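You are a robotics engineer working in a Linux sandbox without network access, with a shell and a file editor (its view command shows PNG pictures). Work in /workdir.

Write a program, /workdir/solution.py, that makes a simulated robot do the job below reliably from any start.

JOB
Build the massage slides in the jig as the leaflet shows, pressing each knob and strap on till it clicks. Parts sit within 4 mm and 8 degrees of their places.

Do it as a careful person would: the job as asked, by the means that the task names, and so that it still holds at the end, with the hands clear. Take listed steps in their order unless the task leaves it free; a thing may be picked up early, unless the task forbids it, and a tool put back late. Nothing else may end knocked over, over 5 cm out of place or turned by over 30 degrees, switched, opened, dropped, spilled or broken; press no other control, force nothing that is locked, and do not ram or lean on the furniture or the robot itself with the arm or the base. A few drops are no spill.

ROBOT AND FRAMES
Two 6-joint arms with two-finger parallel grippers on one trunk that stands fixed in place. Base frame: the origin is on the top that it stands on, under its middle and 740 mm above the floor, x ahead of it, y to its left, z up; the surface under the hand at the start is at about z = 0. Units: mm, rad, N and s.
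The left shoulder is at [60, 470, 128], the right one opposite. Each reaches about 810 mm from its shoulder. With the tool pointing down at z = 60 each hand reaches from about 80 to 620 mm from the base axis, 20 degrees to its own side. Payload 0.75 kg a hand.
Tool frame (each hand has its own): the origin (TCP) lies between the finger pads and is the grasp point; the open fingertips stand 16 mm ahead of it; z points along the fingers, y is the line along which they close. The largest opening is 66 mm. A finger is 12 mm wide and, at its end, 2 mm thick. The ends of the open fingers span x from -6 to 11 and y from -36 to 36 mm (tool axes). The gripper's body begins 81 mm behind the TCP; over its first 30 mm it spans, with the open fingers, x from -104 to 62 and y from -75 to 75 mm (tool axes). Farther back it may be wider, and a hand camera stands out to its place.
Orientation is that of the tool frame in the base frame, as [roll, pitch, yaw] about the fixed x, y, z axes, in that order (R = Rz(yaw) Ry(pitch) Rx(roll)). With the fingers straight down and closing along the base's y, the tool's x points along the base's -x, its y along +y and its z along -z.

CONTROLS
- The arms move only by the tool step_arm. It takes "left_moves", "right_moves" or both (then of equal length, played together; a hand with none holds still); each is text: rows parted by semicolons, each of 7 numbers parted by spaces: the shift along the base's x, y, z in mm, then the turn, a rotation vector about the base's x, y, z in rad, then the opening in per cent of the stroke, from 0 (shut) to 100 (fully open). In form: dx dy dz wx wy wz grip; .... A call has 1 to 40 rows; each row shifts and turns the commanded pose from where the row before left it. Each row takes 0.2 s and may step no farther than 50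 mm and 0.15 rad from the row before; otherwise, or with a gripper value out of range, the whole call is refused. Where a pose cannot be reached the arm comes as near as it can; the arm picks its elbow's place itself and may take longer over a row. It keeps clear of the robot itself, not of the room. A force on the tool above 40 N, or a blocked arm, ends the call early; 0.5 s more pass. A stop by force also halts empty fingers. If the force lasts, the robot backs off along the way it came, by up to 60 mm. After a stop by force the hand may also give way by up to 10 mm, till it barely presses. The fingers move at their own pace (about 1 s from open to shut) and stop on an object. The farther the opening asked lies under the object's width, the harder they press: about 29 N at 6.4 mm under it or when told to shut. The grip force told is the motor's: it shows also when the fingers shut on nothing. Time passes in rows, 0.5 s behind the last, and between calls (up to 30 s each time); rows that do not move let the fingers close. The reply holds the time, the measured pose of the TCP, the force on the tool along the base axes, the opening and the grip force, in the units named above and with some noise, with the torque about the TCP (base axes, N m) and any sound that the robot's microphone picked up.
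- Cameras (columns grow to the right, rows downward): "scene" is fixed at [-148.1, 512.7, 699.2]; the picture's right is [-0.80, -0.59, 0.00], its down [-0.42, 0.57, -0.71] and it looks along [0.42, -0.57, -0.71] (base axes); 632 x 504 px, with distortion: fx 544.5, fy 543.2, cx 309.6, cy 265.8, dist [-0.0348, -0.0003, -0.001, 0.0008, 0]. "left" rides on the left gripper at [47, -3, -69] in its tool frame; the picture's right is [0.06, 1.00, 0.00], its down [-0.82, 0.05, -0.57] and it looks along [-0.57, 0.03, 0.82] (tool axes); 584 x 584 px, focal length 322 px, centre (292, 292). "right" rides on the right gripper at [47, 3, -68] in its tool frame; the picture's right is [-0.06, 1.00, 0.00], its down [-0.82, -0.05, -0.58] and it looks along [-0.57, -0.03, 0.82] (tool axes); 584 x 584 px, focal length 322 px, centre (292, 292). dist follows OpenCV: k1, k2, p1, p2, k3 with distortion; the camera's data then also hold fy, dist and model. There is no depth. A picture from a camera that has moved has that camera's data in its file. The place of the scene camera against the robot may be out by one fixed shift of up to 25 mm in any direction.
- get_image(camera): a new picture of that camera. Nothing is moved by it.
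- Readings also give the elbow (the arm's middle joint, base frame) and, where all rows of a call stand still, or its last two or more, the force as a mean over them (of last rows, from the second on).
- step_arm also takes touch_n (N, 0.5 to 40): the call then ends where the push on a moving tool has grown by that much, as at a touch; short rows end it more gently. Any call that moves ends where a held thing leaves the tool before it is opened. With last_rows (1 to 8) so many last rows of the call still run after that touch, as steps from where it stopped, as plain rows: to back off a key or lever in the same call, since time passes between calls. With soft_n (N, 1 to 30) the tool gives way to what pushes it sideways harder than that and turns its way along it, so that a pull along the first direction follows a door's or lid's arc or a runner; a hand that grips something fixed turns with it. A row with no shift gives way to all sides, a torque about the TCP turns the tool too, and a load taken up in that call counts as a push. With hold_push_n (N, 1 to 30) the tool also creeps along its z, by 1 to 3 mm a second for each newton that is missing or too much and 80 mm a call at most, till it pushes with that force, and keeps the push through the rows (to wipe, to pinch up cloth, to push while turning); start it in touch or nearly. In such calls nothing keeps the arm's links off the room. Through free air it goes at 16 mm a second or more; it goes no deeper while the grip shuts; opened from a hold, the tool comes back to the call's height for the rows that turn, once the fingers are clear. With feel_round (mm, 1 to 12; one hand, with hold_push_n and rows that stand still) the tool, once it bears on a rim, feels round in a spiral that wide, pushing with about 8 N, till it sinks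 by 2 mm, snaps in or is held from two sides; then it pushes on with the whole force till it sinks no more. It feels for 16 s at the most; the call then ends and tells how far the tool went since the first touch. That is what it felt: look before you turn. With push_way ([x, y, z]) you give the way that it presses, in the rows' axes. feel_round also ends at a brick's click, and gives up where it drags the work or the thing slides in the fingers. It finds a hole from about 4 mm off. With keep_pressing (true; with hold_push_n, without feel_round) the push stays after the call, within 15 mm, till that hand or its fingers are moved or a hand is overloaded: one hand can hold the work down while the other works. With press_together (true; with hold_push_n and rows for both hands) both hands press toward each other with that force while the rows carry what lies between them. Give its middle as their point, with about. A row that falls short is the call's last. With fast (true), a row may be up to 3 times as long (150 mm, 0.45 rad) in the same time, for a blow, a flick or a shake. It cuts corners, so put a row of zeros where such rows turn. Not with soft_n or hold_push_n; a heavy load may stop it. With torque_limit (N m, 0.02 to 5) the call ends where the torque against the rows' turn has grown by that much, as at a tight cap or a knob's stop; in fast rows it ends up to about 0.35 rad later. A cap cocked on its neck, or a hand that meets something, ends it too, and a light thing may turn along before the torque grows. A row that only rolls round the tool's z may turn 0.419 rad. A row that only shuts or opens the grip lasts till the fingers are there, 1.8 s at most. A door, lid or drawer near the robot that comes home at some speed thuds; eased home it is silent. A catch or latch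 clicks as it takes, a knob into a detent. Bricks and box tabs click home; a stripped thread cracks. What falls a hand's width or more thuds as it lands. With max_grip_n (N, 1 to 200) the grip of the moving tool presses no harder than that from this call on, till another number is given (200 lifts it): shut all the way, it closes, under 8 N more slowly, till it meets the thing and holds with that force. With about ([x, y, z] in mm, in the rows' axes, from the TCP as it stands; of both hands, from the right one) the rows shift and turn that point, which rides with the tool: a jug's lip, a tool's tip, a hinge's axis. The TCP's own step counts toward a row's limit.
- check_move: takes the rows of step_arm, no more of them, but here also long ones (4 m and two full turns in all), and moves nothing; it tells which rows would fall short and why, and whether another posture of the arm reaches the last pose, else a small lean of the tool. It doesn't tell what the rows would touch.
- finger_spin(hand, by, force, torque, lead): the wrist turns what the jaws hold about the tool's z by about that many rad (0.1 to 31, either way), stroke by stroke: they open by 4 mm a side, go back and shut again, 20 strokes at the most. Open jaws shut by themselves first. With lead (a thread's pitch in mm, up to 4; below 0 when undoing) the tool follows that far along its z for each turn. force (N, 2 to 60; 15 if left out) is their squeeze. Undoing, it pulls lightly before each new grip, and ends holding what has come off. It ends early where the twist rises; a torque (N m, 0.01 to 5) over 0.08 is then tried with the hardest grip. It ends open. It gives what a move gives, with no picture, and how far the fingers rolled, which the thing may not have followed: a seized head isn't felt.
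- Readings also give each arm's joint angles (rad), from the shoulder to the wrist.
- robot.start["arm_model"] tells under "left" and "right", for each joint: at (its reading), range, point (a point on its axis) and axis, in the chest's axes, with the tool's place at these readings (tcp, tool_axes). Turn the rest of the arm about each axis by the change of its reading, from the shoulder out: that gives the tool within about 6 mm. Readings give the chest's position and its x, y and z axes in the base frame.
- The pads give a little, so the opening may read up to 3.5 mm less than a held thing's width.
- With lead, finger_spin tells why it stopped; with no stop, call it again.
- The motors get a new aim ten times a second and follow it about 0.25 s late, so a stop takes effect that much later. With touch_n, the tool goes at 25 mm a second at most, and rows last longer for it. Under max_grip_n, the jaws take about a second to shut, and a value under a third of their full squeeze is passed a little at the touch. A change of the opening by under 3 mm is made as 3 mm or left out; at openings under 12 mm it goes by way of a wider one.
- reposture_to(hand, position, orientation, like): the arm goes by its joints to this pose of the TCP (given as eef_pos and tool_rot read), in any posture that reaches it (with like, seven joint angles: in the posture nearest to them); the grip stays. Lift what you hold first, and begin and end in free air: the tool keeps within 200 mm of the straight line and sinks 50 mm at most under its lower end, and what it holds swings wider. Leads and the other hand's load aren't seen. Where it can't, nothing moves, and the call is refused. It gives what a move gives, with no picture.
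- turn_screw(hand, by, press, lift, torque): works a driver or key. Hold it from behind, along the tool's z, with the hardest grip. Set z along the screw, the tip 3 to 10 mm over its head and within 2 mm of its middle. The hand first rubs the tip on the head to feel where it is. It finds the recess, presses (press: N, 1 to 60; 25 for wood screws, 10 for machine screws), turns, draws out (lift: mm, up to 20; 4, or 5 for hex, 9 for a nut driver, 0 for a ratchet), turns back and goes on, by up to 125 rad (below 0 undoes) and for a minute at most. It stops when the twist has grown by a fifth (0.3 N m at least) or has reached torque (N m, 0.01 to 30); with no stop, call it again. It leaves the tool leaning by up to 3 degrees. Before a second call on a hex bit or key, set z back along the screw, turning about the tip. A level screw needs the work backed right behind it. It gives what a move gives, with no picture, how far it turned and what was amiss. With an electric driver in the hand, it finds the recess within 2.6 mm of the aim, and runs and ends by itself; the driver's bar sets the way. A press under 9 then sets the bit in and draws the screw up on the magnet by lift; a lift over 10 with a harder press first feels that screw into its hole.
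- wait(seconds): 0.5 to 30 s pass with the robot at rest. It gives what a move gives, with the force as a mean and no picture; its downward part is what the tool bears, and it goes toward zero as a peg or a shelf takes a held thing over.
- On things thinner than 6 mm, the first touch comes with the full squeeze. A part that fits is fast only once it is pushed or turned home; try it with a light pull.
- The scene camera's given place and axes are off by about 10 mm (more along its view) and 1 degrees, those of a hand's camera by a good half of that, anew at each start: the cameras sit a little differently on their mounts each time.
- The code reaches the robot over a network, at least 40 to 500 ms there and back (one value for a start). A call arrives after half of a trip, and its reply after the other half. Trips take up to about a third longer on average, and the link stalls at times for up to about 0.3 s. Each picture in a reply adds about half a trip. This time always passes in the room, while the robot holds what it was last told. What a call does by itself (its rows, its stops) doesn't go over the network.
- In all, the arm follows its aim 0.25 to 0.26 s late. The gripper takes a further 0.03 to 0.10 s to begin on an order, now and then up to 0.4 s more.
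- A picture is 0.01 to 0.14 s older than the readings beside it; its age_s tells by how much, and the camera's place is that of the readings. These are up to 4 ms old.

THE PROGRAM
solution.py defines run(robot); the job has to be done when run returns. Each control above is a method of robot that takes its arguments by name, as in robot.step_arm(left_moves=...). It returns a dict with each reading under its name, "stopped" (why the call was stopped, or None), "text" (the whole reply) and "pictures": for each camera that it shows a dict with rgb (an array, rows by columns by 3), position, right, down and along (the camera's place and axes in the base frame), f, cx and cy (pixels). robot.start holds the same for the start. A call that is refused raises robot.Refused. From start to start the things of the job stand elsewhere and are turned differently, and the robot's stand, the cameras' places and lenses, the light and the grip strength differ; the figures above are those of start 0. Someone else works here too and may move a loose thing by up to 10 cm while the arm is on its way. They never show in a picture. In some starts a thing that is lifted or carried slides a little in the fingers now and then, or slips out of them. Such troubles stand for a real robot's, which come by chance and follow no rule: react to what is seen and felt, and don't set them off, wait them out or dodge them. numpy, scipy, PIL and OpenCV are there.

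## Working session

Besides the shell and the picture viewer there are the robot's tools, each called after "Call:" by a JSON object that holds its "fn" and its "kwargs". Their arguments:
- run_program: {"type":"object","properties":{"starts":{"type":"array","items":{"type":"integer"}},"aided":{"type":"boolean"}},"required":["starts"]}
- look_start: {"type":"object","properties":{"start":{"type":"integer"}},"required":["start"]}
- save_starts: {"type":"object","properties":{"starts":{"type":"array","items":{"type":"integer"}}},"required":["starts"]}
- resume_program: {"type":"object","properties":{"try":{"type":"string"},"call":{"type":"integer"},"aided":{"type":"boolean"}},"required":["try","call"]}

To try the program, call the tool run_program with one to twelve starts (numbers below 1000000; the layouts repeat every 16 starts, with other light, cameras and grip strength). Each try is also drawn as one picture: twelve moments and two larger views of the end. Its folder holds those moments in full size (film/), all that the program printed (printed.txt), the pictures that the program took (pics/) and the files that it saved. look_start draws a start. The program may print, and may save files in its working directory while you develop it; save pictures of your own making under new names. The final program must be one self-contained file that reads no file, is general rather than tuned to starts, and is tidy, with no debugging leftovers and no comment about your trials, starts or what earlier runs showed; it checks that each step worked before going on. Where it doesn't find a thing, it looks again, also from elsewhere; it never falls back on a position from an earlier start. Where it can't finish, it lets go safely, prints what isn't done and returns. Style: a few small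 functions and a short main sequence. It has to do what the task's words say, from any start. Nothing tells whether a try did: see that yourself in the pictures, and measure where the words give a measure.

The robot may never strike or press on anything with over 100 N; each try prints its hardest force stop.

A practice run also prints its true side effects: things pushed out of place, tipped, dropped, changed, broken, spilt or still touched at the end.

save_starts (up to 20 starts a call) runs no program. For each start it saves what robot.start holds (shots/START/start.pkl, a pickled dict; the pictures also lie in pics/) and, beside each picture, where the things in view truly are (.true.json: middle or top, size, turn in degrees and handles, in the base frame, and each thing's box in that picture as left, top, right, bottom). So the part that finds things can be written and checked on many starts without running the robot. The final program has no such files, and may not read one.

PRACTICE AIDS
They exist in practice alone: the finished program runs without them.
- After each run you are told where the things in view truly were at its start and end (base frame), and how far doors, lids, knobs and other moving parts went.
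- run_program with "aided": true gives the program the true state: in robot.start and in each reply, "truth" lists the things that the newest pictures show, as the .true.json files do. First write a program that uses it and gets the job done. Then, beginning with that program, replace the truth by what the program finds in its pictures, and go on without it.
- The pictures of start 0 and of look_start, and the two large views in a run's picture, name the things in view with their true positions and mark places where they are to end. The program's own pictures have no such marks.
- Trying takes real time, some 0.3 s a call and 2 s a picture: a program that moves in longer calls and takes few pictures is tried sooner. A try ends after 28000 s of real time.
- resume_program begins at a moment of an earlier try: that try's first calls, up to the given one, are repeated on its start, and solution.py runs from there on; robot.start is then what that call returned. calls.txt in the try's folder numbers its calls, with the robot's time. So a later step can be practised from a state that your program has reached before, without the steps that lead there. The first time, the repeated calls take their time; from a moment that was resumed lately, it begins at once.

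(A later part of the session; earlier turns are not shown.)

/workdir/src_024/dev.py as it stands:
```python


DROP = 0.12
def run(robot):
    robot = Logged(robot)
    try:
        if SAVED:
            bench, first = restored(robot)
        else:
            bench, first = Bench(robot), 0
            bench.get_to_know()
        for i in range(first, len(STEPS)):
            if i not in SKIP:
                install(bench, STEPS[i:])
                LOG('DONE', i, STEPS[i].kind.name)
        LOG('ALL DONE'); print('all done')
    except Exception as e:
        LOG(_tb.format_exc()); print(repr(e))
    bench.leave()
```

```bash
cd /workdir; cat src/models.py src/arm.py
```

```text
# ---------------------------------------------------------------- the parts

MIRROR = {'right': 1, 'left': -1}

# A right sole, seen from above with the toe toward +y; its origin lies in its top face.
SOLE_HEIGHT = 22.0
PEGS = [(0, -94.5, 'red'), (0, -58.5, 'green'), (-4, -24.5, 'white'), (4, 8.5, 'green'),
        (-17, 42.5, 'red'), (17, 42.5, 'green'), (-16, 83.5, 'red'), (18, 79.5, 'white')]
RING_RADIUS = {'red': 13.86, 'green': 11.6, 'white': 9.86}
SLOT_X, SLOT_Y, SLOT_HALF = 36.45, 40.5, (2.47, 20.45)
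SEAM = np.array([
    (0, -118.5), (9.9, -117.9), (19, -113.9), (24.8, -105.9), (28, -96.4), (28.9, -86.5), (28.2, -76.5),
    (27.2, -66.6), (26.5, -56.6), (26.1, -46.6), (27.1, -36.7), (28.3, -26.8), (29.7, -16.9), (32, -7.2),
    (34.9, 2.4), (37.9, 11.9), (41, 21.4), (42.6, 31.3), (42.9, 41.2), (43.1, 51.2), (42.6, 61.2), (41.4, 71.1),
    (39.4, 80.9), (36.3, 90.4), (31.5, 99.2), (25.2, 106.9), (17.3, 112.9), (8, 116.4), (-1.9, 117.4),
    (-11.9, 116.8), (-21.3, 113.6), (-29.3, 107.7), (-35.3, 99.7), (-39.3, 90.6), (-41.7, 80.9), (-42.9, 71),
    (-43.4, 61), (-43.2, 51), (-42.8, 41), (-42.1, 31.1), (-40.2, 21.3), (-36.9, 11.9), (-33.6, 2.5), (-30.3, -7),
    (-27.9, -16.7), (-26.6, -26.6), (-25.8, -36.5), (-25.1, -46.5), (-25.6, -56.5), (-26.7, -66.4),
    (-27.9, -76.3), (-28.4, -86.3), (-27.7, -96.3), (-24.7, -105.8), (-19, -113.8), (-9.9, -117.8)])

SOLE_BLOCKS = np.array([((-x, heel, -SOLE_HEIGHT), (x, toe, 0))
                        for x, heel, toe in ((20, -121, 121), (32, -108, 108), (39, -5, 98), (46, 12, 88))])


def sole_loop(foot, grow=0.0, z=0.0):
    """The printed seam of a sole, anticlockwise, moved outward by `grow`."""
    p = (SEAM * [MIRROR[foot], 1])[::MIRROR[foot]]
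    d = np.roll(p, -1, 0) - np.roll(p, 1, 0)
    p = p + grow * d[:, ::-1] * [1, -1] / np.linalg.norm(d, axis=1)[:, None]
    return np.c_[p, np.full(len(p), z)]


def box_loop(x, y, half, z=0.0):
    return np.array([(x + a * half[0], y + b * half[1], z) for a, b in ((-1, -1), (1, -1), (1, 1), (-1, 1))])


def circle(x, y, radius, count=28):
    a = np.arange(count) * 2 * np.pi / count
    return (np.c_[x + radius * np.cos(a), y + radius * np.sin(a), 0 * a], np.c_[-np.sin(a), np.cos(a), 0 * a])


def joined(parts):
    return tuple(np.vstack(x) for x in zip(*parts))


def moved(pts, x=0.0, y=0.0, z=0.0):
    return np.asarray(pts, float) + (x, y, z)


# The jig; its origin lies in the middle of the board's top, and its axes are those of the soles in it.
JIG_HEIGHT, JIG_HALF, POCKET_X = 10.0, (124.6, 134.0), 55.4
RIMS = [Solid([moved(sole_loop(foot, grow, z), POCKET_X * MIRROR[foot])
               for grow, z in ((4.2, 0), (4.2, 6.6), (10.2, 6.6), (10.2, 0))], 5) for foot in MIRROR]

JIG_BLOCKS = [((-125, -135, -JIG_HEIGHT), (125, 135, 0))] + [
    SOLE_BLOCKS[i] * (1, 1, 0) + ((s * POCKET_X - 7, -7, 0), (s * POCKET_X + 7, 7, 6.6)) for s in (-1, 1) for i in range(4)]


def both_pockets(grow, z):
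    return np.vstack([moved(sole_loop(foot, grow, z), POCKET_X * MIRROR[foot]) for foot in MIRROR])


JIG_PROBES = [('dark', both_pockets(7.2, 15), 2), ('dark', both_pockets(-8, 10), -1), ('tan', both_pockets(-12, 10), 1),
              ('tan', along_loop(box_loop(0, 0, (140, 150)), 10)[0], -1)]


def far_side(shot, T, pts, tangents):
    far = np.cross(pts - (inv(T) @ shot.pose)[:3, 3], tangents)[:, 2] > 0
    return pts[far], tangents[far]


def jig_marks(shot, T, rough=False):
    board = far_side(shot, T, *along_loop(box_loop(0, -0.6, JIG_HALF), 8))
    return [(*rim.contour(shot, T), DARK, False) for rim in RIMS] + [(*board, WARM, False)]


# The leaflet stands on its lower edge and leans back; its origin lies under the middle of that edge.
LEAFLET_FACE = frame(R=rot(X, np.radians(60)))
LEAFLET_PROBES = [('tan', apply(LEAFLET_FACE, [(x + dx, up, 0) for x in xs for dx in dxs]), weight)
                  for up, xs, dxs, weight in ((70, (-150, -50, 50, 150), (-25, -10, 10, 25), 1),
                                              (200, (-150, -50, 50, 150), (-25, -10, 10, 25), 1),
                                              (70, (-200, -100, 0, 100, 200, -250, 250), (0,), -0.8),
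                                              (200, (-200, -100, 0, 100, 200, -250, 250), (0,), -0.8),
                                              (140, (-150, -50, 50, 150), (-25, 0, 25), -0.4))]


def leaflet_marks(shot, T):
    a = [(x, 14, 0) for x in range(-200, 201, 100)] + [(-200, up, 0) for up in (14, 144, 275)]
    b = [(x, 275, 0) for x in range(-200, 201, 100)] + [(200, up, 0) for up in (14, 144, 275)]
    return [(*along_segments(apply(LEAFLET_FACE, a), apply(LEAFLET_FACE, b), 8), BRIGHT, True)]


# ---------------------------------------------------------------- the arms

FULL_OPENING = 66.0
JOINT_LOW = np.array([-1.58, 0.25, 0.3, -2.9, 0.3, -2.93])      # the waist is counted outward, away from the trunk
JOINT_HIGH = np.array([2.9, 3.0, 2.8, 2.9, 2.1, 2.93])
JOINT_STIFFNESS = 1000 * np.array([150.0, 350, 450, 60, 80, 60])


class Trouble(Exception):
    """A step did not work."""


def persist(action, *arguments):
    """Try an action with one argument after the other, until it goes without trouble."""
    for argument in arguments[:-1]:
        with suppress(Trouble):
            return action(argument)
    return action(arguments[-1])


def pose_in(reply, side):
    roll, pitch, yaw = reply[side + '_tool_rot']
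    return frame(reply[side + '_eef_pos'], rot(Z, yaw) @ rot(Y, pitch) @ rot(X, roll))


def camera_in(pic):
    u, _, v = np.linalg.svd(np.array([pic['right'], pic['down'], pic['along']]).T)
    return frame(pic['position'], u @ v)


def finger_points(opening, s):
    """Corners of one finger in the tool frame: its tip first, then points along its long edges."""
    p = np.array([(8.1, 0, 16), (-1.7, 0, 16), (8.1, 1.5, 16), (-15.9, 3.9, -24), (14, 15.1, -14),
                  (-24, 6, -47), (19, 5.5, -40), (20, 29, -44), (-24, 60, -47), (17, 45, -30)], float)
    return (p + [0, opening / 2, 0]) * [1, s, 1]


def finger_marks(opening):
    edges = []
    for s in (-1, 1):
        near, far, outer, far_base, outer_base = finger_points(opening, s)[:5]
        a, b = np.array([far_base, far, outer]), np.array([far, near, outer + 0.6 * (outer_base - outer)])
        edges.append(along_segments(*(b, a)[::s], 1.0))
    return lambda shot, T: [(*joined(edges), DARK, False)]


class Arm:
    """One arm. Poses given to it and taken from it are true ones: the errors of its readings are allowed for."""

    def __init__(self, robot, side):
        self.robot, self.side = robot, side
        self.errors = np.zeros(12)      # six joint offsets, then a shift and turn of the tool
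        self.shoulder_way = 0.0         # the direction in which the shoulder last turned
        self.sightings, self.white, self.grip, self.heard = [], np.ones(3), FULL_OPENING, ''
        self.read(robot.start)
        self.take_aim()
        self.mount = self.stated_mount = inv(pose_in(robot.start, side)) @ camera_in(robot.start['pictures'][side])

    def read(self, reply):
        self.reply = reply
        self.q = inverse(self.side, pose_in(reply, self.side))
        self.opening = reply[self.side + '_grip_width']
        self.force = np.array(reply[self.side + '_contact_force'])

    def take_aim(self):
        """Make the pose that was last read the commanded one, which is not known at the start and after a stop."""
        self.aim, self.sag = self.q.copy(), np.zeros(6)
        position, orientation, like = (self.reply[self.side + key] for key in ('_eef_pos', '_tool_rot', '_joint angles'))
        try:
            self.read(self.robot.reposture_to(hand=self.side, position=position, orientation=orientation, like=like))
            self.adrift = False
        except self.robot.Refused:
            self.adrift = True

    @property
    def clicked(self):
        return self.heard.rfind('snap') > self.heard.rfind('pop')

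    @property
    def bears(self):
        return self.force[2] > 12

    def true_pose(self, q, errors=None):
        errors = self.errors if errors is None else errors
        return forward(self.side, q + errors[:6]) @ nudge(errors[6:])

    @property
    def pose(self):
        return self.true_pose(self.q)

    def joints(self, T):
        """Joint readings that put the tool at T."""
        return inverse(self.side, T @ inv(nudge(self.errors[6:]))) - self.errors[:6]

    def slack(self, T):
        """How far the joints stay from their limits at T; below 0 it is out of reach."""
        q = self.joints(T) * (-MIRROR[self.side], 1, 1, 1, 1, 1)
        return np.minimum(q - JOINT_LOW, JOINT_HIGH - q).min(-1)

    def resting_band(self, q):
        """Middle and half width of the range in which each joint comes to rest, counted from its aim."""
        lever = (UPPER_ARM * np.cos(q[1]) + FOREARM * np.cos(q[1] - q[2])) / 1000
        middle = np.array([0, 0.009 - 0.067 * lever, 0.002, 0, 0, 0])
        half = np.array([0.0015, 0.001 + 0.04 * lever, 0.005, 0.0015, 0.003, 0.0015])
        return middle + self.sag, half

    def send(self, aims, hold=1, **options):
        """Command a series of joint aims, by rows that keep within the robot's limits. False if it was stopped."""
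        grip = 100 * self.grip / FULL_OPENING
        rows, last = [], self.aim
        for aim in aims:
            a, b = forward(self.side, last), forward(self.side, aim)
            n = int(max(norm(b[:3, 3] - a[:3, 3]) / 30, abs(aim - last).sum() / 0.14, abs(aim - last)[:3].sum() / 0.07)) + 1
            for b in forward(self.side, np.linspace(last, aim, n + 1)[1:]):
                rows.append([*(b[:3, 3] - a[:3, 3]), *turn_of(b[:3, :3] @ a[:3, :3].T), grip])
                a = b
            last = aim
        rows += [[0] * 6 + [grip]] * hold
        self.aim = last
        for i in range(0, len(rows), 40):
            text = '; '.join(' '.join('%.6f' % v for v in row) for row in rows[i:i + 40])
            reply = self.robot.step_arm(**{self.side + '_moves': text}, **options)
            JOINTS(self, reply, aims, len(rows), options)
            self.read(reply)
            self.heard += reply['text']
            if reply['stopped'] or options or 'out of reach' in reply['text']:
                self.aim, self.adrift = self.q.copy(), True
                if not reply['stopped']:
                    self.take_aim()
                return False
        return True

    def follow(self, path, learn=True):
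        """Run through joint positions, aiming past each by what gravity and friction will hold back."""
        aims, last, aim = [], self.q, self.aim
        for q in path:
            middle, half = self.resting_band(q)
            way = np.where(abs(q - last) > 0.0007, np.sign(q - last), 0)
            aim = np.where(way != 0, q - middle + way * half, np.clip(aim, q - middle - half, q - middle + half))
            aims.append(aim)
            last, self.shoulder_way = q, way[1] or self.shoulder_way
        done = self.send(aims)
        if done and learn and not self.bears:
            self.sag += 0.8 * np.where(way != 0, self.q - last, 0).clip(-0.02, 0.02)
        return done

    def steer(self, T, point=(2.5, 0, 16)):
        """Joints for a small move to T. The shoulder has the most friction: rather than turn it back or by very
        little, the tool is tilted slightly about a point of its own."""
        def tilted(angle):
            about = frame(apply(T, point), rot(Z, q[0]))
            return self.joints(about @ frame(R=rot(Y, angle)) @ inv(about) @ T)

        q = self.joints(T)
        if abs(q[1] - self.q[1]) > 0.015 or (q[1] - self.q[1]) * self.shoulder_way > 0.004:
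            return q
        angle = 0.01 * (self.q[1] - q[1]) / (tilted(0.01)[1] - q[1])
        return tilted(angle) if abs(angle) < 0.02 else q

    def line(self, A, B, step=20):
        """Joint positions on the straight way from A to B."""
        shift, swing = B[:3, 3] - A[:3, 3], turn_of(B[:3, :3] @ A[:3, :3].T)
        t = np.linspace(0, 1, int(max(norm(shift) / step, norm(swing) / 0.1)) + 2)[1:, None]
        return self.joints(frame(A[:3, 3] + shift * t, turn(swing * t) @ A[:3, :3]))

    def arc(self, A, B):
        """Joint positions on an even way of the joints from A to B, with the tool kept from dipping."""
        a, b = self.joints(A), self.joints(B)
        q = np.linspace(a, b, int(max(abs(b - a).sum() / 0.13, abs(b - a)[:3].sum() / 0.06)) + 2)[1:]
        T = self.true_pose(q)
        T[:, 2, 3] = np.linspace(A[2, 3], B[2, 3], len(q) + 1)[1:]
        return np.where(self.slack(T)[:, None] > 0, self.joints(T), q)

    def run(self, path, within):
        """Follow a path and settle at its end, or on whatever the hand comes down on just before."""
        goal = self.true_pose(path[-1])
        if self.slack(goal) < -0.08:
            raise Trouble('the %s arm cannot reach its goal' % self.side)
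        for _ in range(7):
            if not self.follow(path):
                raise Trouble('the %s arm was stopped' % self.side)
            if self.bears:
                LOG('   bears', self.force, gap(self.pose, goal))
                return self.relax()
            if norm(gap(self.pose, goal)[:3]) <= within:
                return
            path = [self.steer(goal)]

    def move(self, T, within=4.0):
        self.run(self.line(self.pose, T), within)

    def push(self, force):
        """Press down harder by that force, by aiming each joint as far as it will give."""
        lever = (forward(self.side, self.q + 1e-4 * np.eye(6)) - forward(self.side, self.q))[:, 2, 3] / 1e-4
        return self.send([self.aim - force * lever / JOINT_STIFFNESS], hold=2)

    def relax(self):
        """Stop pressing, and stay in place."""
        self.follow([self.q], learn=False)

        self.grip = opening
        self.send([], hold=4)

    def look(self):
        pic = self.robot.get_image(camera=self.side)['pictures'][self.side]
        return Shot(pic, self, inverse(self.side, camera_in(pic) @ inv(self.stated_mount)))

    def learn_camera(self, shots):
        """Find where the camera sits against the open fingers, and what the table's colour looks like to it."""
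        pixels = np.vstack([s.raw[:200:4, ::4].reshape(-1, 3) for s in shots]).astype(float)
        level = pixels.mean(1)
        table = (np.ptp(pixels, axis=1) < 0.3 * level) & (level > 0.75 * np.percentile(level, 90))
        self.white = np.median(pixels[table], 0) / 180
        shot = shots[0]
        shot.rgb, shot.free[3:-3, 3:-3] = np.max([s.rgb for s in shots], 0), 1
        found = fit(shot, shot.tool, finger_marks(shot.opening), [10] * 3 + [0.008] * 3, (60, 45, 45, 30, 20, 10, 5, 3, 2))
        if found.share < 0.7:
            raise Trouble('the %s camera does not show its fingers' % self.side)
        self.mount = inv(found.pose) @ shot.pose
        for shot in shots:
            shot.develop()
```

```bash
cd /workdir; cat src/kinds.py src/calib.py src/plan.py
```

```text
# A Rest holds poses in which a loose part may lie on a level, the pattern that they show, and the turns to try.
# A Grip is a tool pose in the part's frame, with the width held, the opening to come with, a cost, the axis along
# which the part is squashed by it (if any), whether the part can be put in its place by it, and the cosine of the
# largest angle by which the tool may lean in it.
# A Kind tells how many of a part there are, how it looks (solid, marks, rests; the grid to search on, the share of
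# marks that must agree, how far a fit may turn it), what room it takes (blocks, balls) and how it is handled
# (symmetries, grips, the heights over its place from which to look, and the one at which it begins to go in).
Rest = namedtuple('Rest', 'poses probes yaws')
Grip = namedtuple('Grip', 'pose width opening cost squashes final steep', defaults=(None, True, 0.5))
Kind = namedtuple('Kind', 'name count solid marks rests cell least sway blocks balls symmetries grips hovers entry',
                  defaults=(None,) * 5)


def turns(count, span=2 * np.pi):
    return np.arange(count) * span / count


def fingertips_at(point, R):
    return frame(point, R) @ frame((-2.5, 0, -16))


def sole_kind(foot):
    slots = joined([along_loop(box_loop(s * SLOT_X, SLOT_Y, SLOT_HALF), 2.5) for s in (-1, 1)])
    rings = joined([circle(x * MIRROR[foot], y, RING_RADIUS[colour]) for x, y, colour in PEGS])
    lines = joined([along_loop(sole_loop(foot), 3), rings])
    edge = along_loop(sole_loop(foot, 2.7, -1), 3)

    def marks(shot, T, rough=False):
        if rough:
            return [(*far_side(shot, T, *edge), WARM, False), (*slots, DARK, False)]
        return [(*lines, BRIGHT, True), (*slots, DARK, False)]

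    probes = [('tan', sole_loop(foot, -4), 2), ('tan', sole_loop(foot, 14), -2), ('tan', slots[0] * (0.97, 1, 1), -0.5),
              ('tan', rings[0], 0.5)]
    grips = [Grip(fingertips_at((0.5 * MIRROR[foot], -42, -12 + 5 * abs(lean)), tool_down(way * np.pi / 2, lean)),
                  57.5, FULL_OPENING, 6 * abs(lean) + 0.5 * (way < 0), X) for way in (1, -1) for lean in (0, -0.25, -0.5)]
    grips += [Grip(fingertips_at((0.7 * MIRROR[foot], -30, -14 + 5 * abs(lean)), tool_down(way * np.pi / 2, lean)),
                   60, FULL_OPENING, 1 + 3 * abs(lean), X, False) for way in (1, -1) for lean in (-0.65, -0.35, 0.3, 0.55)]
    balls = [(x, y, -10, r) for x, y, r in ((0, -105, 16), (-18, -85, 13), (18, -85, 13), (0, -30, 13), (-33, 25, 13),
                                            (33, 25, 13), (-33, 75, 13), (33, 75, 13), (0, 108, 13))]
    rest = Rest([frame((0, 0, SOLE_HEIGHT))], [(t, moved(p, z=SOLE_HEIGHT), w) for t, p, w in probes], turns(72))
    solid = Solid([sole_loop(foot, 2.8, z) * (width, 1, 1) for width, z in ((0, 0), (1, 0), (1, -SOLE_HEIGHT), (0, -SOLE_HEIGHT))])
    return Kind(foot + ' sole', 1, solid, marks, [rest], 4, 0.7, 0.1, SOLE_BLOCKS, balls,
                frame()[None], grips, (70, 14), 7)


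def knob_kind(colour, count, radius, height):
    dome = np.linspace(0, np.pi / 2, 5)
    profile = [(0, 0), (radius - 0.8, 0), (radius, 0.8),
               *zip(radius * np.cos(dome) ** 1.1, height * (0.63 + 0.37 * np.sin(dome) ** 1.1))]
    solid = Solid([moved(circle(0, 0, r, 20)[0], z=z) for r, z in profile], radius / 8)
    hole, around = circle(0, 0, 2.8, 80)

    def marks(shot, T, rough=False):
        """The outline, and the hole if it shows. Seen steeply, a coloured wall mirrors the ground and hides its foot."""
        steepness = (inv(T) @ shot.pose)[2, 3] / norm(shot.pose[:3, 3] - T[:3, 3])
        pts, tangents = solid.contour(shot, T)
        shows = (pts[:, 2] > 2) | (steepness < 0.925 or colour == 'white')
        return [(pts[shows], tangents[shows], ANY_CHANGE, False)] + [(hole, -around, DARK, False)] * int(steepness < -0.4)

    probes = [(colour, moved(circle(0, 0, 0.55 * radius)[0], z=0.8 * height), 1),
              (colour, moved(circle(0, 0, radius + 6)[0], z=0.5 * height), -1)]
    on_its_side = frame((0, 0, radius), rot(Z, turns(12)) @ rot(Y, np.pi / 2)) @ frame((0, 0, -height / 2))
    rest = Rest([frame(), frame((0, 0, height), rot(X, np.pi)), *on_its_side], probes, [0])
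    grips = [Grip(fingertips_at((0, 0, 3.2 + 5 * abs(lean)), tool_down(0, lean)), 2 * radius, 2 * radius + 13,
                  25 * lean ** 2) for lean in (0, -0.2, -0.4)]
    grips += [Grip(fingertips_at((0, 0, z), tool_down(0, lean)) @ frame((0, 0, deep)), 2 * radius, 2 * radius + 13, 1,
                   final=False) for lean, z, deep in ((-0.92, 6, 0), (0.62, 5.5, 0), (np.pi / 2, 5.5, 4), (-np.pi / 2, 5.5, 4),
                                                      (np.pi - 0.92, 6, 2), (np.pi + 0.62, 6, 2), (np.pi, 8, 0))]
    return Kind(colour + ' knob', count, solid, marks, [rest], 2, 0.7 if colour == 'white' else 0.55, 1e-4,
                [((-radius + 1, -radius + 1, 0), (radius - 1, radius - 1, height))], [(0, 0, height / 2, radius)],
                frame(R=rot(Z, turns(24))), grips, (28, 12), 7)


# A strap as it stands in a sole: its tabs reach down from the origin, which lies in the sole's top face.
TAB_LENGTH, STRAP_HALF, STRAP_TOP = 13.0, 25.8, 56.0
ARCH = np.array([(37.3, 0), (37.0, 12.9), (36.0, 23.0), (34.1, 31.3), (31.4, 37.8), (28.2, 43.1), (24.4, 47.0),
                 (20.3, 49.9), (15.3, 52.0), (9.1, 53.3), (0, 53.7)])
ARCH = np.vstack([ARCH, ARCH[-2::-1] * (-1, 1)])


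def strap_kind():
    d = np.gradient(ARCH, axis=0)
    outward = d[:, ::-1] * (1, -1) / norm(d)[:, None]
    tab = [(36.5, z, 1, 0, thick, wide) for z, thick, wide in ((-13, 0, 0), (-13, 1.6, 19), (-11.5, 1.9, 19.35), (0, 1.9, 19.35))]
    cuts = (tab + [(*p, *n, 2.3, STRAP_HALF) for p, n in zip(ARCH, outward)]
            + [(-x, z, -1, 0, thick, wide) for x, z, _, _, thick, wide in tab[::-1]])
    solid = Solid([[(x + i * thick * nx, j * wide, z + i * thick * nz) for i, j in ((1, 1), (1, -1), (-1, -1), (-1, 1))]
                   for x, z, nx, nz, thick, wide in cuts])

    def wall(grow, y):
        p = np.vstack([ARCH + grow * outward] + [[(s * (36.5 + grow), z)] for s in (-1, 1) for z in (-10, -4, 6)])
        return np.insert(p, 1, y, axis=1)

    def across(x, z, half):
        return np.array([(s * x, y, z) for s in (-1, 1) for y in np.linspace(-half, half, 7)])

    lying = frame((0, 22, STRAP_HALF), rot(X, np.pi / 2))
    standing, overturned = frame((0, 0, TAB_LENGTH)), frame((0, 0, STRAP_TOP), rot(X, np.pi))
    mouth = np.array([(x, 0, z) for x in (-15, 0, 15) for z in (-25, -10, 5, 20)])
    upright = ([(across(x, z, 20), 1) for x, z in ((36, -6), (36, 25), (22, 50), (7, 54))]
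               + [(along_loop(box_loop(0, 0, (55, 42), z), 10)[0], -1.5) for z in (-13, 50)])
    shows = [(lying, [(wall(0, y), 1) for y in (-20, 0, 22)] + [(wall(16, y), -0.8) for y in (-26, 26)]
              + [(moved(mouth, y=y), -0.5) for y in (-26, 26)], turns(36)),
             (standing, upright, turns(18, np.pi)), (overturned, upright, turns(18, np.pi))]
    rests = [Rest([T], [('dark', apply(T, p), w) for p, w in probes], yaws) for T, probes, yaws in shows]

    grips = [Grip(fingertips_at((0, 0, 44 + 5 * abs(lean)), tool_down(0, lean)), 2 * STRAP_HALF, FULL_OPENING,
                  12 * lean ** 2, Y) for lean in (0, -0.2, -0.4)]
    edge_on = rot(X, -np.pi / 2)
    for i, way, lean in product((1, 3, 6, 10, 14, 17, 19), (1, -1), (0, -0.35, -0.7)):
        along = np.arctan2(-d[i, 1] * way, d[i, 0] * way)
        pose = fingertips_at((ARCH[i, 0], 18, ARCH[i, 1]), edge_on @ tool_down(along, lean)) @ frame((0, 0, 7))
        grips.append(Grip(pose, 4.6, 30, 1 + 2 * abs(lean), final=False, steep=0.7))
    for (way, z), side, lean in product(((-1, 2), (1, 12)), (-1, 1), (-0.9, -0.75, 0.6, 0.75)):
        R = edge_on @ tool_down(way * np.sign(lean) * np.pi / 2, lean)
        grips.append(Grip(fingertips_at((37.1 * side, 11, z), R), 4.6, 24, 1, final=False))
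    balls = [(x, y, z, 12) for x, z in ((-33, -1), (33, -1), (-23, 40), (23, 40)) for y in (-14, 14)]
    return Kind('strap', 2, solid, lambda shot, T, rough=False: [(*solid.contour(shot, T), DARK, False)], rests, 3, 0.87, 0.015,
                [((-40, -26, -TAB_LENGTH), (40, 26, STRAP_TOP))], balls, frame(R=rot(Z, turns(2))), grips, (32, 18), TAB_LENGTH)


def tray_kind(half=(108, 61), floor=4.0):
    probes = [('tray', along_loop(box_loop(0, 0, np.add(half, grow), floor), 6)[0], weight)
              for grow, weight in ((-9, 1), (9, -1))]
    edge = along_loop(box_loop(0, 0, half, 2), 5)
    corners = box_loop(0, 0, np.subtract(half, 1))
    blocks = [((-half[0], -half[1], -floor), (*half, 0))]
    blocks += [np.sort(ends, 0) + ((-1, -1, 0), (1, 1, 3)) for ends in zip(corners, np.roll(corners, 1, 0))]
    return Kind('tray', 2, slab(*blocks[0]), lambda shot, T, rough=False: [(*far_side(shot, T, *edge), DARK, False)],
                [Rest([frame((0, 0, floor))], probes, turns(36, np.pi))], 5, 0.5, 1e-4, blocks)


def slab(low, high):
    middle, half = np.add(low, high) / 2, np.subtract(high, low) / 2
    return Solid([box_loop(*middle[:2], half[:2] * k, z) for k, z in ((0, low[2]), (1, low[2]), (1, high[2]), (0, high[2]))])


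SLOTS = [slab((x - SLOT_HALF[0], SLOT_Y - SLOT_HALF[1], -1), (x + SLOT_HALF[0], SLOT_Y + SLOT_HALF[1], 0))
         for x in (-SLOT_X, SLOT_X)]
ARM_FOOT = Solid([moved(circle(0, 0, r, 8)[0], z=z) for r, z in ((0, 0), (115, 0), (115, 25), (70, 30), (70, 150), (0, 150))])
SOLES = {foot: sole_kind(foot) for foot in MIRROR}
KNOBS = {'red': knob_kind('red', 6, 11.8, 16.3), 'green': knob_kind('green', 6, 9.85, 14.6),
         'white': knob_kind('white', 4, 8.15, 14.1)}
STRAP, TRAY = strap_kind(), tray_kind()
PARTS = [*SOLES.values(), *KNOBS.values(), STRAP]
JIG = Kind('jig', 1, None, jig_marks, None, 5, 0.6, 0.02, JIG_BLOCKS)
LEAFLET = Kind('leaflet', 1, slab((-215, 0, -2), (215, 305, 0)), None, None, 5, 0.7, 0, [((-215, -150, -220), (215, 310, 0))])


def refit(shot, kind, T, shift=8.0):
    """The pose of a resting part that is thought to lie about at T."""
    reach = float(np.clip(shift * shot.f / norm(shot.pose[:3, 3] - T[:3, 3]), 4, 25))
    spin, rise = 0.1, 2 + 60 * kind.sway if kind.sway > 1e-3 else 0.2
    rough = fit(shot, T, lambda s, P: kind.marks(s, P, True), (shift, shift, min(rise, 1.5), 1e-3, 1e-3, spin),
                (reach, reach, reach / 2, 4))
    return fit(shot, rough.pose, kind.marks, (shift, shift, rise, kind.sway, kind.sway, spin), (5, 4, 3, 2))


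def agrees(found, kind):
    return found.share > kind.least and found.count > 25


def likelihood(found):
    """A fit's merit against others in the same place: many marks tell of a hole; in doubt, a part is upright."""
    return found.share + max(0, found.count - 90) / 100 + 0.05 * (found.pose[2, 2] > 0.5)


def centre_of(kind, T):
    return apply(T, np.mean(kind.blocks[0], 0))


def candidates(shot, kind, near, spread, level, count, least):
    """Places where a picture may show a part of that kind on a level; for each, the poses that it may have."""
    for rest in kind.rests:
        probes = [(tone, moved(pts, z=level), weight) for tone, pts, weight in rest.probes]
        for score, T in search([shot], probes, near, spread, rest.yaws, kind.cell, count):
            if score > least:
                yield raised(T, level) @ rest.poses


def spot(shot, kind, near, spread, level=0.0):
    """Fits of the parts of a kind that a picture shows around a place, the best first."""
    found = [max((refit(shot, kind, T) for T in poses), key=likelihood)
             for poses in candidates(shot, kind, near, spread, level, kind.count, 0.4)]
    return sorted((f for f in found if agrees(f, kind)), key=likelihood, reverse=True)


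def spot_propped(shot, kind, near, spread):
    """Fits of a sole or strap that lies askew on other things, each begun from many scattered poses."""
    def loose_fit(T, reaches):
        return fit(shot, T, kind.marks, (10, 10, 10, 0.15, 0.15, 0.1), reaches)

    size, found = np.max(kind.blocks), []
    x = np.random.default_rng(0).normal(size=(40, 6)) * (size / 12, size / 12, 3, 9 / size, 9 / size, 0.05)
    x[1::2, 5] += np.pi * (kind is not STRAP)
    for T, in candidates(shot, kind, near, spread, 12, 2, 0.3):
        centre = centre_of(kind, T)
        starts = frame(centre + x[:, :3], rot(Z, x[:, 5]) @ turn(x[:, 3:] * (1, 1, 0))) @ frame(-centre) @ T
        best = max((loose_fit(S, (16, 12, 10, 8, 6, 5, 4, 3, 2)) for S in starts), key=likelihood)
        found.append(loose_fit(best.pose, (8, 6, 5, 4, 3, 2)))
    return [f for f in found if agrees(f, kind)]


# ---------------------------------------------------------------- what the readings are out by

ERROR_SPREAD = np.array([0.03] * 6 + [1.0] * 3 + [0.008] * 3)
Sighting = namedtuple('Sighting', 'q seen weight level')


def note(shot, kind, T, level=np.nan):
    """Keep a good fit for the calibration: of the jig, or of a loose flat thing whose height `level` is known."""
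    found = fit(shot, T, kind.marks, [15] * 3 + [0.06] * 3, (4, 3, 2))
    if found.share > 0.7 and found.count > 170:
        blur = 4 * inv(found.weight) + np.diag([0.5] * 3 + [0.003] * 3) ** 2
        shot.arm.sightings.append(Sighting(shot.q, inv(shot.pose) @ found.pose, blur, level))


def calibrate(arms, jig):
    """Set the arms' errors so that all sightings agree. Gives the jig's pose."""
    sets = []
    for arm in arms:
        if arm.sightings:
            q, seen, blur, level = map(np.array, zip(*arm.sightings))
            loose = np.isfinite(level)
            blur[loose] += np.diag([1e6, 1e6, 0, 0, 0, 1e3])
            sets.append((arm, q, arm.mount @ seen, np.linalg.cholesky(inv(blur)), loose, np.where(loose, level, 0)))

    def jig_at(x):
        return frame((x[0], x[1], JIG_HEIGHT), rot(Z, x[2]))

    def misfit(x):
        out = []
        for (arm, q, seen, weight, loose, level), errors in zip(sets, x[3:].reshape(-1, 12)):
            T = arm.true_pose(q, errors) @ seen
            flat = frame(np.c_[T[:, :2, 3], level], rot(Z, yaw_of(T)))
            out += [np.einsum('ni,nij->nj', gap(T, np.where(loose[:, None, None], flat, jig_at(x))), weight).ravel(),
                    errors / ERROR_SPREAD]
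        return np.concatenate(out)

    start = np.r_[jig[:2, 3], yaw_of(jig), np.ravel([s[0].errors for s in sets])]
    x = optimize.least_squares(misfit, start, loss='soft_l1', f_scale=2.0, x_scale='jac', max_nfev=25).x
    for (arm, *_), errors in zip(sets, x[3:].reshape(-1, 12)):
        arm.errors = errors
    LOG('  calibration', len(misfit(x)) // 6, abs(misfit(x)).max(), misfit(x).std())
    return jig_at(x)


# ---------------------------------------------------------------- keeping clear of things

def box(T, low, high):
    return inv(T @ frame(np.add(low, high) / 2)), np.subtract(high, low) / 2


TABLE = box(frame(), (-900, -1500, -100), (1500, 1500, 0))
ROBOT = [box(frame(), (-55, -55, 0), (55, 55, 900))] + [
    box(frame(SHOULDER[side] * (1, 1, 0), rot(Z, a)), (-103, -43, 0), (103, 43, 140))
    for side in SHOULDER for a in np.radians([0, 45, 90, 135])]


def hand_balls(opening):
    """The hand as balls: x, y, z in the tool frame, and radius."""
    y = opening / 2
    half = [(3, y + 2, 13, 3), (3, y + 6, 0, 8), (0, y + 12, -20, 14), (0, y + 20, -50, 22), (0, 55, -100, 25),
            (40, 30, -100, 22), (-84, 12, -105, 25)]
    return np.array(half + [(x, -y, z, r) for x, y, z, r in half] +
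                    [(50, 0, -80, 14), (-45, 0, -100, 25), (-60, 0, -145, 40), (0, 0, -150, 45), (0, 0, -205, 48)])


def distance(pts, boxes):
    """Signed distance from points to the nearest box."""
    nearest = np.inf
    for B, half in boxes:
        d = abs(apply(B, pts)) - half
        nearest = np.minimum(nearest, norm(np.maximum(d, 0)) + np.minimum(d.max(-1), 0))
    return nearest


def clearance(T, balls, boxes):
    return (distance(apply(T, balls[:, :3]), boxes) - balls[:, 3]).min(-1)


def route(arm, goal, balls, boxes):
    """The shortest way of the joints to a pose that keeps well clear, rising and drawing in as far as needed."""
    def drawn_back(T):
        inward = (SHOULDER[arm.side] - T[:3, 3]) * (1, 1, 0)
        reach = norm(inward)
        return [frame(inward / reach * min(d, max(0, reach - 260)) + (0, 0, min(up, max(0, 330 - T[2, 3])))) @ T
                for d, up in ((0, 0), (0, 40), (20, 90), (80, 30), (90, 140), (180, 230))]

    def cost(path):
        T = arm.true_pose(path)
        steps = norm(np.diff(T[:, :3, 3], axis=0, prepend=here[None, :3, 3])) + 5
        tight = np.maximum(0, 22 - clearance(T, balls, boxes + ROBOT)) / 5
        return (steps * (1 + tight ** 2 + 3000 * np.maximum(0, -arm.slack(T)))).sum()

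    here = arm.pose
    return min((np.vstack([arm.line(here, a), arm.arc(a, b), arm.line(b, goal)])
                for a, b in product(drawn_back(here), drawn_back(goal))), key=cost)


def viewpoints(arm, point, distances, boxes):
    """The poses that the arm can take from which its camera sees a point well, and how far each leans."""
    yaw, lean, away = np.array(list(product(np.radians(np.arange(-180, 180, 15)), np.radians(np.arange(-50, 21, 10)),
                                            distances))).T
    T = frame(point, tool_down(yaw, lean)) @ frame(-arm.mount[:3, 3] - away[:, None] * (-0.27, 0, 0.96))
    good = (arm.slack(T) > 0.06) & (clearance(T, hand_balls(FULL_OPENING), boxes + ROBOT) > 35)
    return T[good], abs(lean[good])


# ---------------------------------------------------------------- choosing arm, grip and way

BACK = frame((0, 0, -50))
Hop = namedtuple('Hop', 'arm grip local target last cost')


def grip_costs(arm, kind, poses, boxes, failures):
    """For each pose of a part and each grip: the cost of the best of the grip's symmetric forms, and which that is.

    In the first pose, where the part lies now, a cramped grip will do. After failures, chance has a say."""
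    T = poses[:, None, None] @ kind.symmetries @ np.array([grip.pose for grip in kind.grips])[:, None]
    q = arm.joints(T)
    slack = np.min([arm.slack(P) for P in (T, T @ BACK, raised(T, 45))], 0)
    cost = np.where(slack > 0, 0.2 * abs(q[..., 5]) + 0.5 * abs(q[..., 3]) + 10 * np.maximum(0, 0.15 - slack), np.inf)
    cost += min(failures, 5) * np.random.default_rng(failures).random(cost.shape[1:])
    for i, grip in enumerate(kind.grips):
        cost[:, i][T[:, i, :, 2, 2] > -grip.steep] = np.inf
        reached = np.isfinite(cost[:, i])
        tools = np.stack([T[:, i][reached], T[:, i][reached] @ BACK])
        room, own = (clearance(tools, hand_balls(grip.opening), b).min(0) for b in (boxes, ROBOT))
        tight = np.maximum(0, 2 - room) + 20 * (room < -2) + np.maximum(0, 15 - own) / 2
        least_room = np.where(reached.nonzero()[0] == 0, -15, -2)
        cost[:, i][reached] += np.where((room > least_room) & (own > -12), grip.cost + tight, np.inf)
    return cost.min(2), cost.argmin(2)


def first_hop(arms, kind, poses, boxes, failures, direct=True):
    """The first move on the cheapest way of a part from the first pose to the second; the others are possible stops."""
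    cost, form = (np.hstack(x) for x in zip(*(grip_costs(arm, kind, poses, boxes, failures) for arm in arms)))
    cost[2:] += np.maximum(0, 70 - clearance(poses[2:], np.array(kind.balls, float), boxes[1:] + ROBOT))[:, None] / 80
    to_go = np.where([grip.final for _ in arms for grip in kind.grips], cost[1], np.inf)
    target = np.ones(len(to_go), int)
    for by_choice in (True, True, True, direct) if len(poses) > 2 else ():
        by_stop = cost[2:] + (cost[2:] + to_go).min(1, keepdims=True) + 5
        as_before = by_choice & (to_go <= by_stop.min(0))
        target, to_go = np.where(as_before, target, by_stop.argmin(0) + 2), np.where(as_before, to_go, by_stop.min(0))
    best = (cost[0] + to_go).argmin()
    LOG('  plan', kind.name, len(poses), 'cost', cost[0, best], to_go[best], 'grip', divmod(best, len(kind.grips)), 'to', target[best], poses[target[best]][:3, 3], np.degrees(yaw_of(poses[target[best]])))
    if np.isfinite(cost[0, best] + to_go[best]):
        arm, grip = arms[best // len(kind.grips)], kind.grips[best % len(kind.grips)]
        here, there = kind.symmetries[form[[0, target[best]], best]]
        return Hop(arm, grip, here @ grip.pose, poses[target[best]] @ there @ inv(here), target[best] == 1,
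                   cost[0, best] + to_go[best])
```

```bash
cd /workdir; cat src/dbg.py src/dev.py src/cfg.py; cat tmp/lib.py; cat tmp/sum.py; cat tmp/l2.sh; cat tmp/v2.py; cat tmp/sim.py
```

```text
import pickle as _pk, time as _tm, traceback as _tb
np.set_printoptions(suppress=True, linewidth=220, precision=2)
class Logged:
    """dev only: records every call"""
    me = None
    def __init__(self, robot):
        self._r = robot; self.start = robot.start; self.Refused = robot.Refused; self.n = 0; self.truth = robot.start.get('truth'); Logged.me = self; self.last = robot.start
    def dropped(self, k):
        if not DROP or len(k) > 1: return None
        (key, text), = k.items(); side = key.split('_')[0]; rows = text.split(';')
        if len(rows) < 2 or float(rows[0].split()[-1]) > 0 or self.last[side + '_grip_width'] < 2 or self.last[side + '_grip_width'] > 60: return None
        if not hasattr(self, 'dice') or callable(self.dice): self.dice = np.random.default_rng(int(abs(self.start['left_contact_force'][0] * 1e3 + self.start['right_eef_pos'][1] * 1e4)) + int(self.start['pictures']['left']['rgb'].sum()))
        if self.dice.random() > DROP / (1 if len(rows) >= 7 else 12): return None
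        cut = self.dice.integers(1, len(rows))
        r = self._r.step_arm(**{key: ';'.join(rows[:cut] + ['0 0 0 0 0 0 0'])})
        LOG('DROP', r[side + '_eef_pos'], r[side + '_grip_width'])
        wide = min(100, (r[side + '_grip_width'] + 18) / .66)
        r = self._r.step_arm(**{key: ';'.join(['0 0 0 0 0 0 %f' % wide] * 4)})
        r = dict(self._r.step_arm(**{key: ';'.join(['0 0 0 0 0 0 0'] * 4)})); r['stopped'] = 'dropped'; self.n += 2
        return r
    def __getattr__(self, name):
        def call(**k):
            r = self.dropped(k) if name == 'step_arm' else None
            r = r or getattr(self._r, name)(**k); self.n += 1
            if r.get('truth'): self.truth = r['truth']
            if name != 'get_image': self.last = r
            lines = [l[:200] for l in r['text'].split('\n') if l and 'joints allow' not in l and not l.startswith(('left_', 'right_', 'chest', 'clock', 'stops so far'))]
            if name == 'get_image': lines = [l for l in lines if 'heard' in l]
            if lines: LOG('   said:', lines)
            return r
        return call
_log = open('log.txt', 'w'); _t0 = _tm.time(); _kept = open('kept.pkl', 'wb')
def LOG(*a):
    print('[%d %ds]' % (Logged.me.n, _tm.time() - _t0), *[round(float(x), 2) if isinstance(x, (float, np.floating)) else x for x in a], file=_log, flush=True)
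def dump(name, x):
    with open(name, 'wb') as f: _pk.dump(x, f)
def KEEP(shot, tag, kind, pose, **k):
    if shot is None: return
    a = shot.arm
    _pk.dump(dict(jpg=cv2.imencode('.jpg', shot.raw, [1, 97])[1], white=a.white.copy(), q=shot.q.copy(), side=a.side, mount=a.mount.copy(), opening=shot.opening, truth=a.robot.truth, n=a.robot.n, errors=a.errors.copy(), tag=tag, kind=kind.name, pose=pose, free=cv2.imencode('.png', shot.free)[1], **k), _kept); _kept.flush()
def near_truth(thing):
    c = [(np.array(t['centre']) - thing.at, t['tilt']) for t in (Logged.me.truth or []) if thing.kind.name.split()[0] in t['name'] and norm(np.array(t['centre']) - thing.at) < 60]
    return min(c, key=lambda x: norm(x[0])) if c else None
_states = open('states.pkl', 'wb')
def STATE(bench, job):
    _pk.dump(dict(n=Logged.me.n, job=job, arms=[{k: v for k, v in vars(a).items() if k not in ('robot', 'sightings', 'reply')} for a in bench.arms],
                  things=[(t.kind.name, t.pose, t.home) for t in bench.things], working=bench.working and bench.working.side), _states); _states.flush()
def restored(robot):
    import base64, zlib
    d = _pk.loads(zlib.decompress(base64.b64decode(SAVED)))
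    kinds = {k.name: k for k in [*SOLES.values(), *KNOBS.values(), STRAP, JIG, TRAY, LEAFLET]}
    init, Arm.__init__ = Arm.__init__, lambda *a: None
    bench = Bench(robot); Arm.__init__ = init
    for a, v in zip(bench.arms, d['arms']):
        vars(a).update(v); a.robot = robot; a.sightings = []
        a.reply = robot.start; a.adrift = v.get('adrift', False)
    for name, pose, placed in d['things']:
        bench.things.append(Thing(kinds[name], pose)); bench.things[-1].home = placed if not isinstance(placed, bool) else pose if placed else None
    bench.jig = bench.all(JIG)[0]; bench.working = {a.side: a for a in bench.arms}.get(d['working'])
    robot.n += d['n']
    return bench, d['job']
_joints = open('joints.pkl', 'wb')
def JOINTS(arm, reply, aims, rows, options):
    _pk.dump(dict(n=Logged.me.n, side=arm.side, before=arm.q.copy(), aims=np.array(aims), aim=arm.aim.copy(), q=inverse(arm.side, pose_in(reply, arm.side)), rows=rows, force=np.array(reply[arm.side + '_contact_force']), moment=reply[arm.side + '_moment'], opening=reply[arm.side + '_grip_width'], opt=bool(options), sag=arm.sag.copy(), grip=arm.grip), _joints); _joints.flush()


DROP = 0.1
def run(robot):
    robot = Logged(robot)
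    try:
        if SAVED:
            bench, first = restored(robot)
        else:
            bench, first = Bench(robot), 0
            bench.get_to_know()
        for i in range(first, len(STEPS)):
            if i not in SKIP:
                install(bench, STEPS[i:])
                LOG('DONE', i, STEPS[i].kind.name)
        LOG('ALL DONE'); print('all done')
    except Exception as e:
        LOG(_tb.format_exc()); print(repr(e))
    bench.leave()
SKIP = ()
SAVED = None
import sys,pickle,json,glob,time
def LOG(*a): pass
def KEEP(*a,**k): pass
def JOINTS(*a): pass
def near_truth(t): return None
for _p in ('kin','vis','models','arm','kinds','calib','plan','world','work'): exec(open('/workdir/src/%s.py'%_p).read())
np.set_printoptions(suppress=True,linewidth=200,precision=2)
def loadpic(path):
    p=json.load(open(path.replace('.png','.json'))); p['rgb']=cv2.imread(path)[...,::-1].copy(); return p
def save(name,rgb): cv2.imwrite('/workdir/tmp/'+name,np.clip(rgb,0,255).astype(np.uint8)[...,::-1])
def tile(ims,n):
    h=max(i.shape[0] for i in ims); w=max(i.shape[1] for i in ims)
    ims=[np.pad(i,((0,h-i.shape[0]),(0,w-i.shape[1]),(0,0))) for i in ims]
    ims+= [np.zeros_like(ims[0])]*(-len(ims)%n)
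    return np.vstack([np.hstack(ims[i:i+n]) for i in range(0,len(ims),n)])
def fake_arm(d):
    a=Arm.__new__(Arm); a.side=d['side']; a.errors=d['errors'].copy(); a.mount=d['mount']; a.white=d['white']; a.opening=d['opening']; a.sag=np.zeros(6); a.sightings=[]; return a
def unpack(d,arm=None):
    a=arm or fake_arm(d); a.opening=d['opening']
    s=Shot(dict(rgb=d['rgb'],f=322.1,cx=292.,cy=292.),a,d['q']); s.truth=d['truth']; s.n=d['n']; s.side=d['side']; s.d=d
    return s
def survey(n):
    D=pickle.load(open('/workdir/runs/%s_start%d/shots.pkl'%('008' if n<4 else '009',n),'rb'))
    arms={d['side']:fake_arm(d) for d in D}
    return [unpack(d,arms[d['side']]) for d in D],arms
def mosaic(shots,xr=(-50,800),yr=(-900,900),s=0.8,z=5):
    xs=np.arange(xr[1],xr[0],-1/s); ys=np.arange(yr[1],yr[0],-1/s)
    Y,X=np.meshgrid(ys,xs); P=np.stack([X,Y,0*X+z],-1)
    out=np.zeros(X.shape+(3,)); best=np.full(X.shape,1e9)
    for sh in shots:
        uv=sh.pixels(np.eye(4),P); ok=sh.at(sh.free,uv,cv2.BORDER_CONSTANT)>0
        d=np.linalg.norm(P-sh.pose[:3,3],axis=-1); ok&=(d<best)&(apply(inv(sh.pose),P)[...,2]>10)
        out[ok]=sh.at(sh.rgb,uv)[ok]; best[ok]=d[ok]
    return out.clip(0,255)
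def draw(shot,T,marks,im=None,c=(0,255,0),k=1):
    im=cv2.resize(shot.rgb.clip(0,255).astype(np.uint8),None,fx=k,fy=k,interpolation=cv2.INTER_CUBIC) if im is None else im
    for m in marks(shot,T):
        if len(m[0]):
            for u in (shot.pixels(T,m[0])+.5)*k-.5: cv2.circle(im,tuple((u*4).round().astype(int).tolist()),2,c,-1,cv2.LINE_AA,2)
    return im
def crop(im,uv,r):
    u,v=int(uv[0]),int(uv[1]); im=np.pad(im,((r,r),(r,r),(0,0))); u=min(max(u,0),im.shape[1]-2*r); v=min(max(v,0),im.shape[0]-2*r); return im[v:v+2*r,u:u+2*r]
def calibrated(n,verbose=False):
    S,arms=survey(n); best=(0,None); F=[]
    for i,s in enumerate(S):
        sc,T=search([s],JIG_PROBES,(330,0),520,np.radians(np.arange(-120,-59,5)),5)[0]
        if sc>.2:
            f=fit(s,raised(T,10),jig_marks,[15,15,15,.06,.06,.06],(10,10,6,4,3,2)); F.append(f); best=max(best,(sc,i,f.pose))
    for f in F:
        if norm(f.pose[:2,3]-best[2][:2,3])<150: note(f)
    jig=calibrate(arms.values(),best[2])
    for s in S: s.develop()
    return S,arms,jig
def load(run,name='shots.pkl'):
    D=pickle.load(open(glob.glob('/workdir/runs/%s/'%run)[0]+name,'rb')); return [unpack(d) for d in D]
KINDS={k.name:k for k in [*SOLES.values(),*KNOBS.values(),STRAP,JIG,TRAY]}
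def kept(run,test=lambda d:True):
    f=open(glob.glob('/workdir/runs/%s/'%run)[0]+'kept.pkl','rb'); out=[]
    while True:
        try: d=pickle.load(f)
        except Exception: return out
        if test(d):
            d['rgb']=cv2.imdecode(d['jpg'],1); s=unpack(d); s.kind=KINDS[d['kind']]; s.T=d['pose']; s.tag=d['tag']; s.masked=copy(s); s.masked.free=cv2.imdecode(d['free'],0); out.append(s)

def marks_of(s):
    if s.d.get('squash') is None or s.d['squash'][0] is None: return s.kind.marks
    sc=np.ones(4); k=s.d['opening']/s.d['squash'][1]; sc[s.d['squash'][0]]=max(.47,k) if k<.85 else 1
    return lambda shot,T: [(p*sc[:3],t*sc[:3],*l) for p,t,*l in s.kind.marks(shot,T*sc)]
def draw_found(s,T,marks,k=1):
    im=cv2.resize(s.rgb.clip(0,255).astype(np.uint8),None,fx=k,fy=k,interpolation=cv2.INTER_CUBIC)
    for m in marks(s.masked,T):
        if not len(m[0]): continue
        pts,goal,n,ok=find_marks(s.masked,T,*m,2)
        if not len(pts): continue
        uv=s.pixels(T,pts); z=apply(inv(s.pose)@T,pts)[:,2]; good=ok&(abs(((goal-uv)*n).sum(1))<np.maximum(1.2,.7*s.f/z))
        for u,g in zip((uv+.5)*k-.5,good): cv2.circle(im,tuple((u*4).round().astype(int).tolist()),4,(0,255,0) if g else (255,0,255),-1,cv2.LINE_AA,2)
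    return im
def states(run):
    f=open(glob.glob('/workdir/runs/%s/'%run)[0]+'states.pkl','rb'); D=[]
    while True:
        try: D.append(pickle.load(f))
        except Exception: return D
import sys,glob,re
for d in sorted(glob.glob('/workdir/runs/%s_*'%sys.argv[1]),key=lambda p:int(p.split('start')[-1])):
    L=open(d+'/log.txt').read().split('\n'); job=0; ev=[]
    for l in L:
        m=re.match(r'\[(\d+) (\d+)s\]\s*(.*)',l)
        if not m: continue
        n,t,x=m.groups()
        if x.startswith('DONE'): job=int(x.split()[1])+1
        elif x.startswith('TROUBLE'): ev.append('%s/j%d %s'%(n,job,x[12:].replace(' does not sit well in the fingers',' SIT').replace(' is not where it was',' GONE')))
        elif x.startswith('rim'): ev.append('%s rim'%n)
        elif x.startswith('felt'): ev.append('%s/j%d felt'%(n,job))
        elif x.startswith('still clicked False'): ev.append('%s/j%d UNCLICKED'%(n,job))
        elif x.startswith('said'):
            for w in ('pop','thud','out of reach','force on','blocked','left the','crack'):
                if w in x: ev.append('%s/j%d <%s>'%(n,job,w))
    print(d.split('/')[-1],'jobs',job,'calls',n,t+'s','|',' | '.join(ev)[:int(sys.argv[2]) if len(sys.argv)>2 else 700])
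#!/bin/bash
# l2.sh RUN from to [grep-v]
awk -F'[][ ]' -v a=$2 -v b=$3 '$2>=a && $2<=b' ../runs/$1/log.txt | grep -v "${4:-down\|push\|base\|inf inf\|slid?}" | sed 's/np.int64//g; s/array//; s/ [0-9]*s\]/]/; s/  */ /g; s/\. / /g; s/-0 /0 /g' | cut -c1-150
from lib import *
# v2.py run:n[:tag] ...  crops round the part
ims=[]; k=2; r=150
for a in sys.argv[1:]:
    if a[0]=='-': k,r=map(int,a[1:].split(',')); continue
    run,n,*tag=a.split(':'); lo,*hi=map(int,n.split('-')); hi=hi[0] if hi else lo
    for s in kept(run,lambda d:lo<=d['n']<=hi and (d['tag'] in tag if tag else d['tag']!='base')):
        im=crop(draw_found(s,s.T,marks_of(s),k=k),s.pixels(s.T,(0,0,5))*k,r)
        cv2.putText(im,'%s %d %s'%(run[9:],s.n,s.tag),(5,18),0,0.6,(0,0,255),2); ims.append(im)
save('m.png',tile(ims,min(len(ims),1560//(2*r))))
from lib import *
K={**KINDS,'leaflet':LEAFLET}
def bench_of(run):
    D=states(run)[0]
    b=Bench.__new__(Bench); b.dice=np.random.default_rng(0); b.arms=[]; b.misses=[]
    for v in D['arms']: a=Arm.__new__(Arm); vars(a).update(v); b.arms.append(a)
    b.things=[Thing(K[t[0]],t[1]) for t in D['things']]; b.jig=b.all(JIG)[0]
    return b
RUNS=['018_start0','018_start5']+['020_start%d'%n for n in (13,17,18,19,20,22,23,24,26,27,28,30)]
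if __name__=='__main__':
  for run in sys.argv[1:] or RUNS:
    b=bench_of(run); out=[]; t0=time.time()
    for i,st in enumerate(STEPS):
        t=choose(b,STEPS[i:]); goal=b.all(st.base)[0].pose@st.seat; o=[]
        for _ in range(6):
            h=b.plan(t,goal,0)
            if not h: o.append('NONE'); break
            g=[g is h.grip for g in st.kind.grips].index(True)
            own=min(clearance(P@h.local,hand_balls(h.grip.opening),ROBOT) for P in (t.pose,h.target))
            o.append('%s%d'%(h.arm.side[0],g)+('' if h.last else '@%d,%d,%d'%tuple(h.target[:3,3]))+('!%d'%own if own<10 else '')); t.pose=h.target
            if h.last: break
        t.pose=t.home=goal
        if i<2 or i>17 or len(o)>1 or o[0][1]!='0': out.append('%d:'%i+'>'.join(o))
    print(run,'yj %d'%b.jig.at[1],' '.join(out),'%ds'%(time.time()-t0),flush=True)
```

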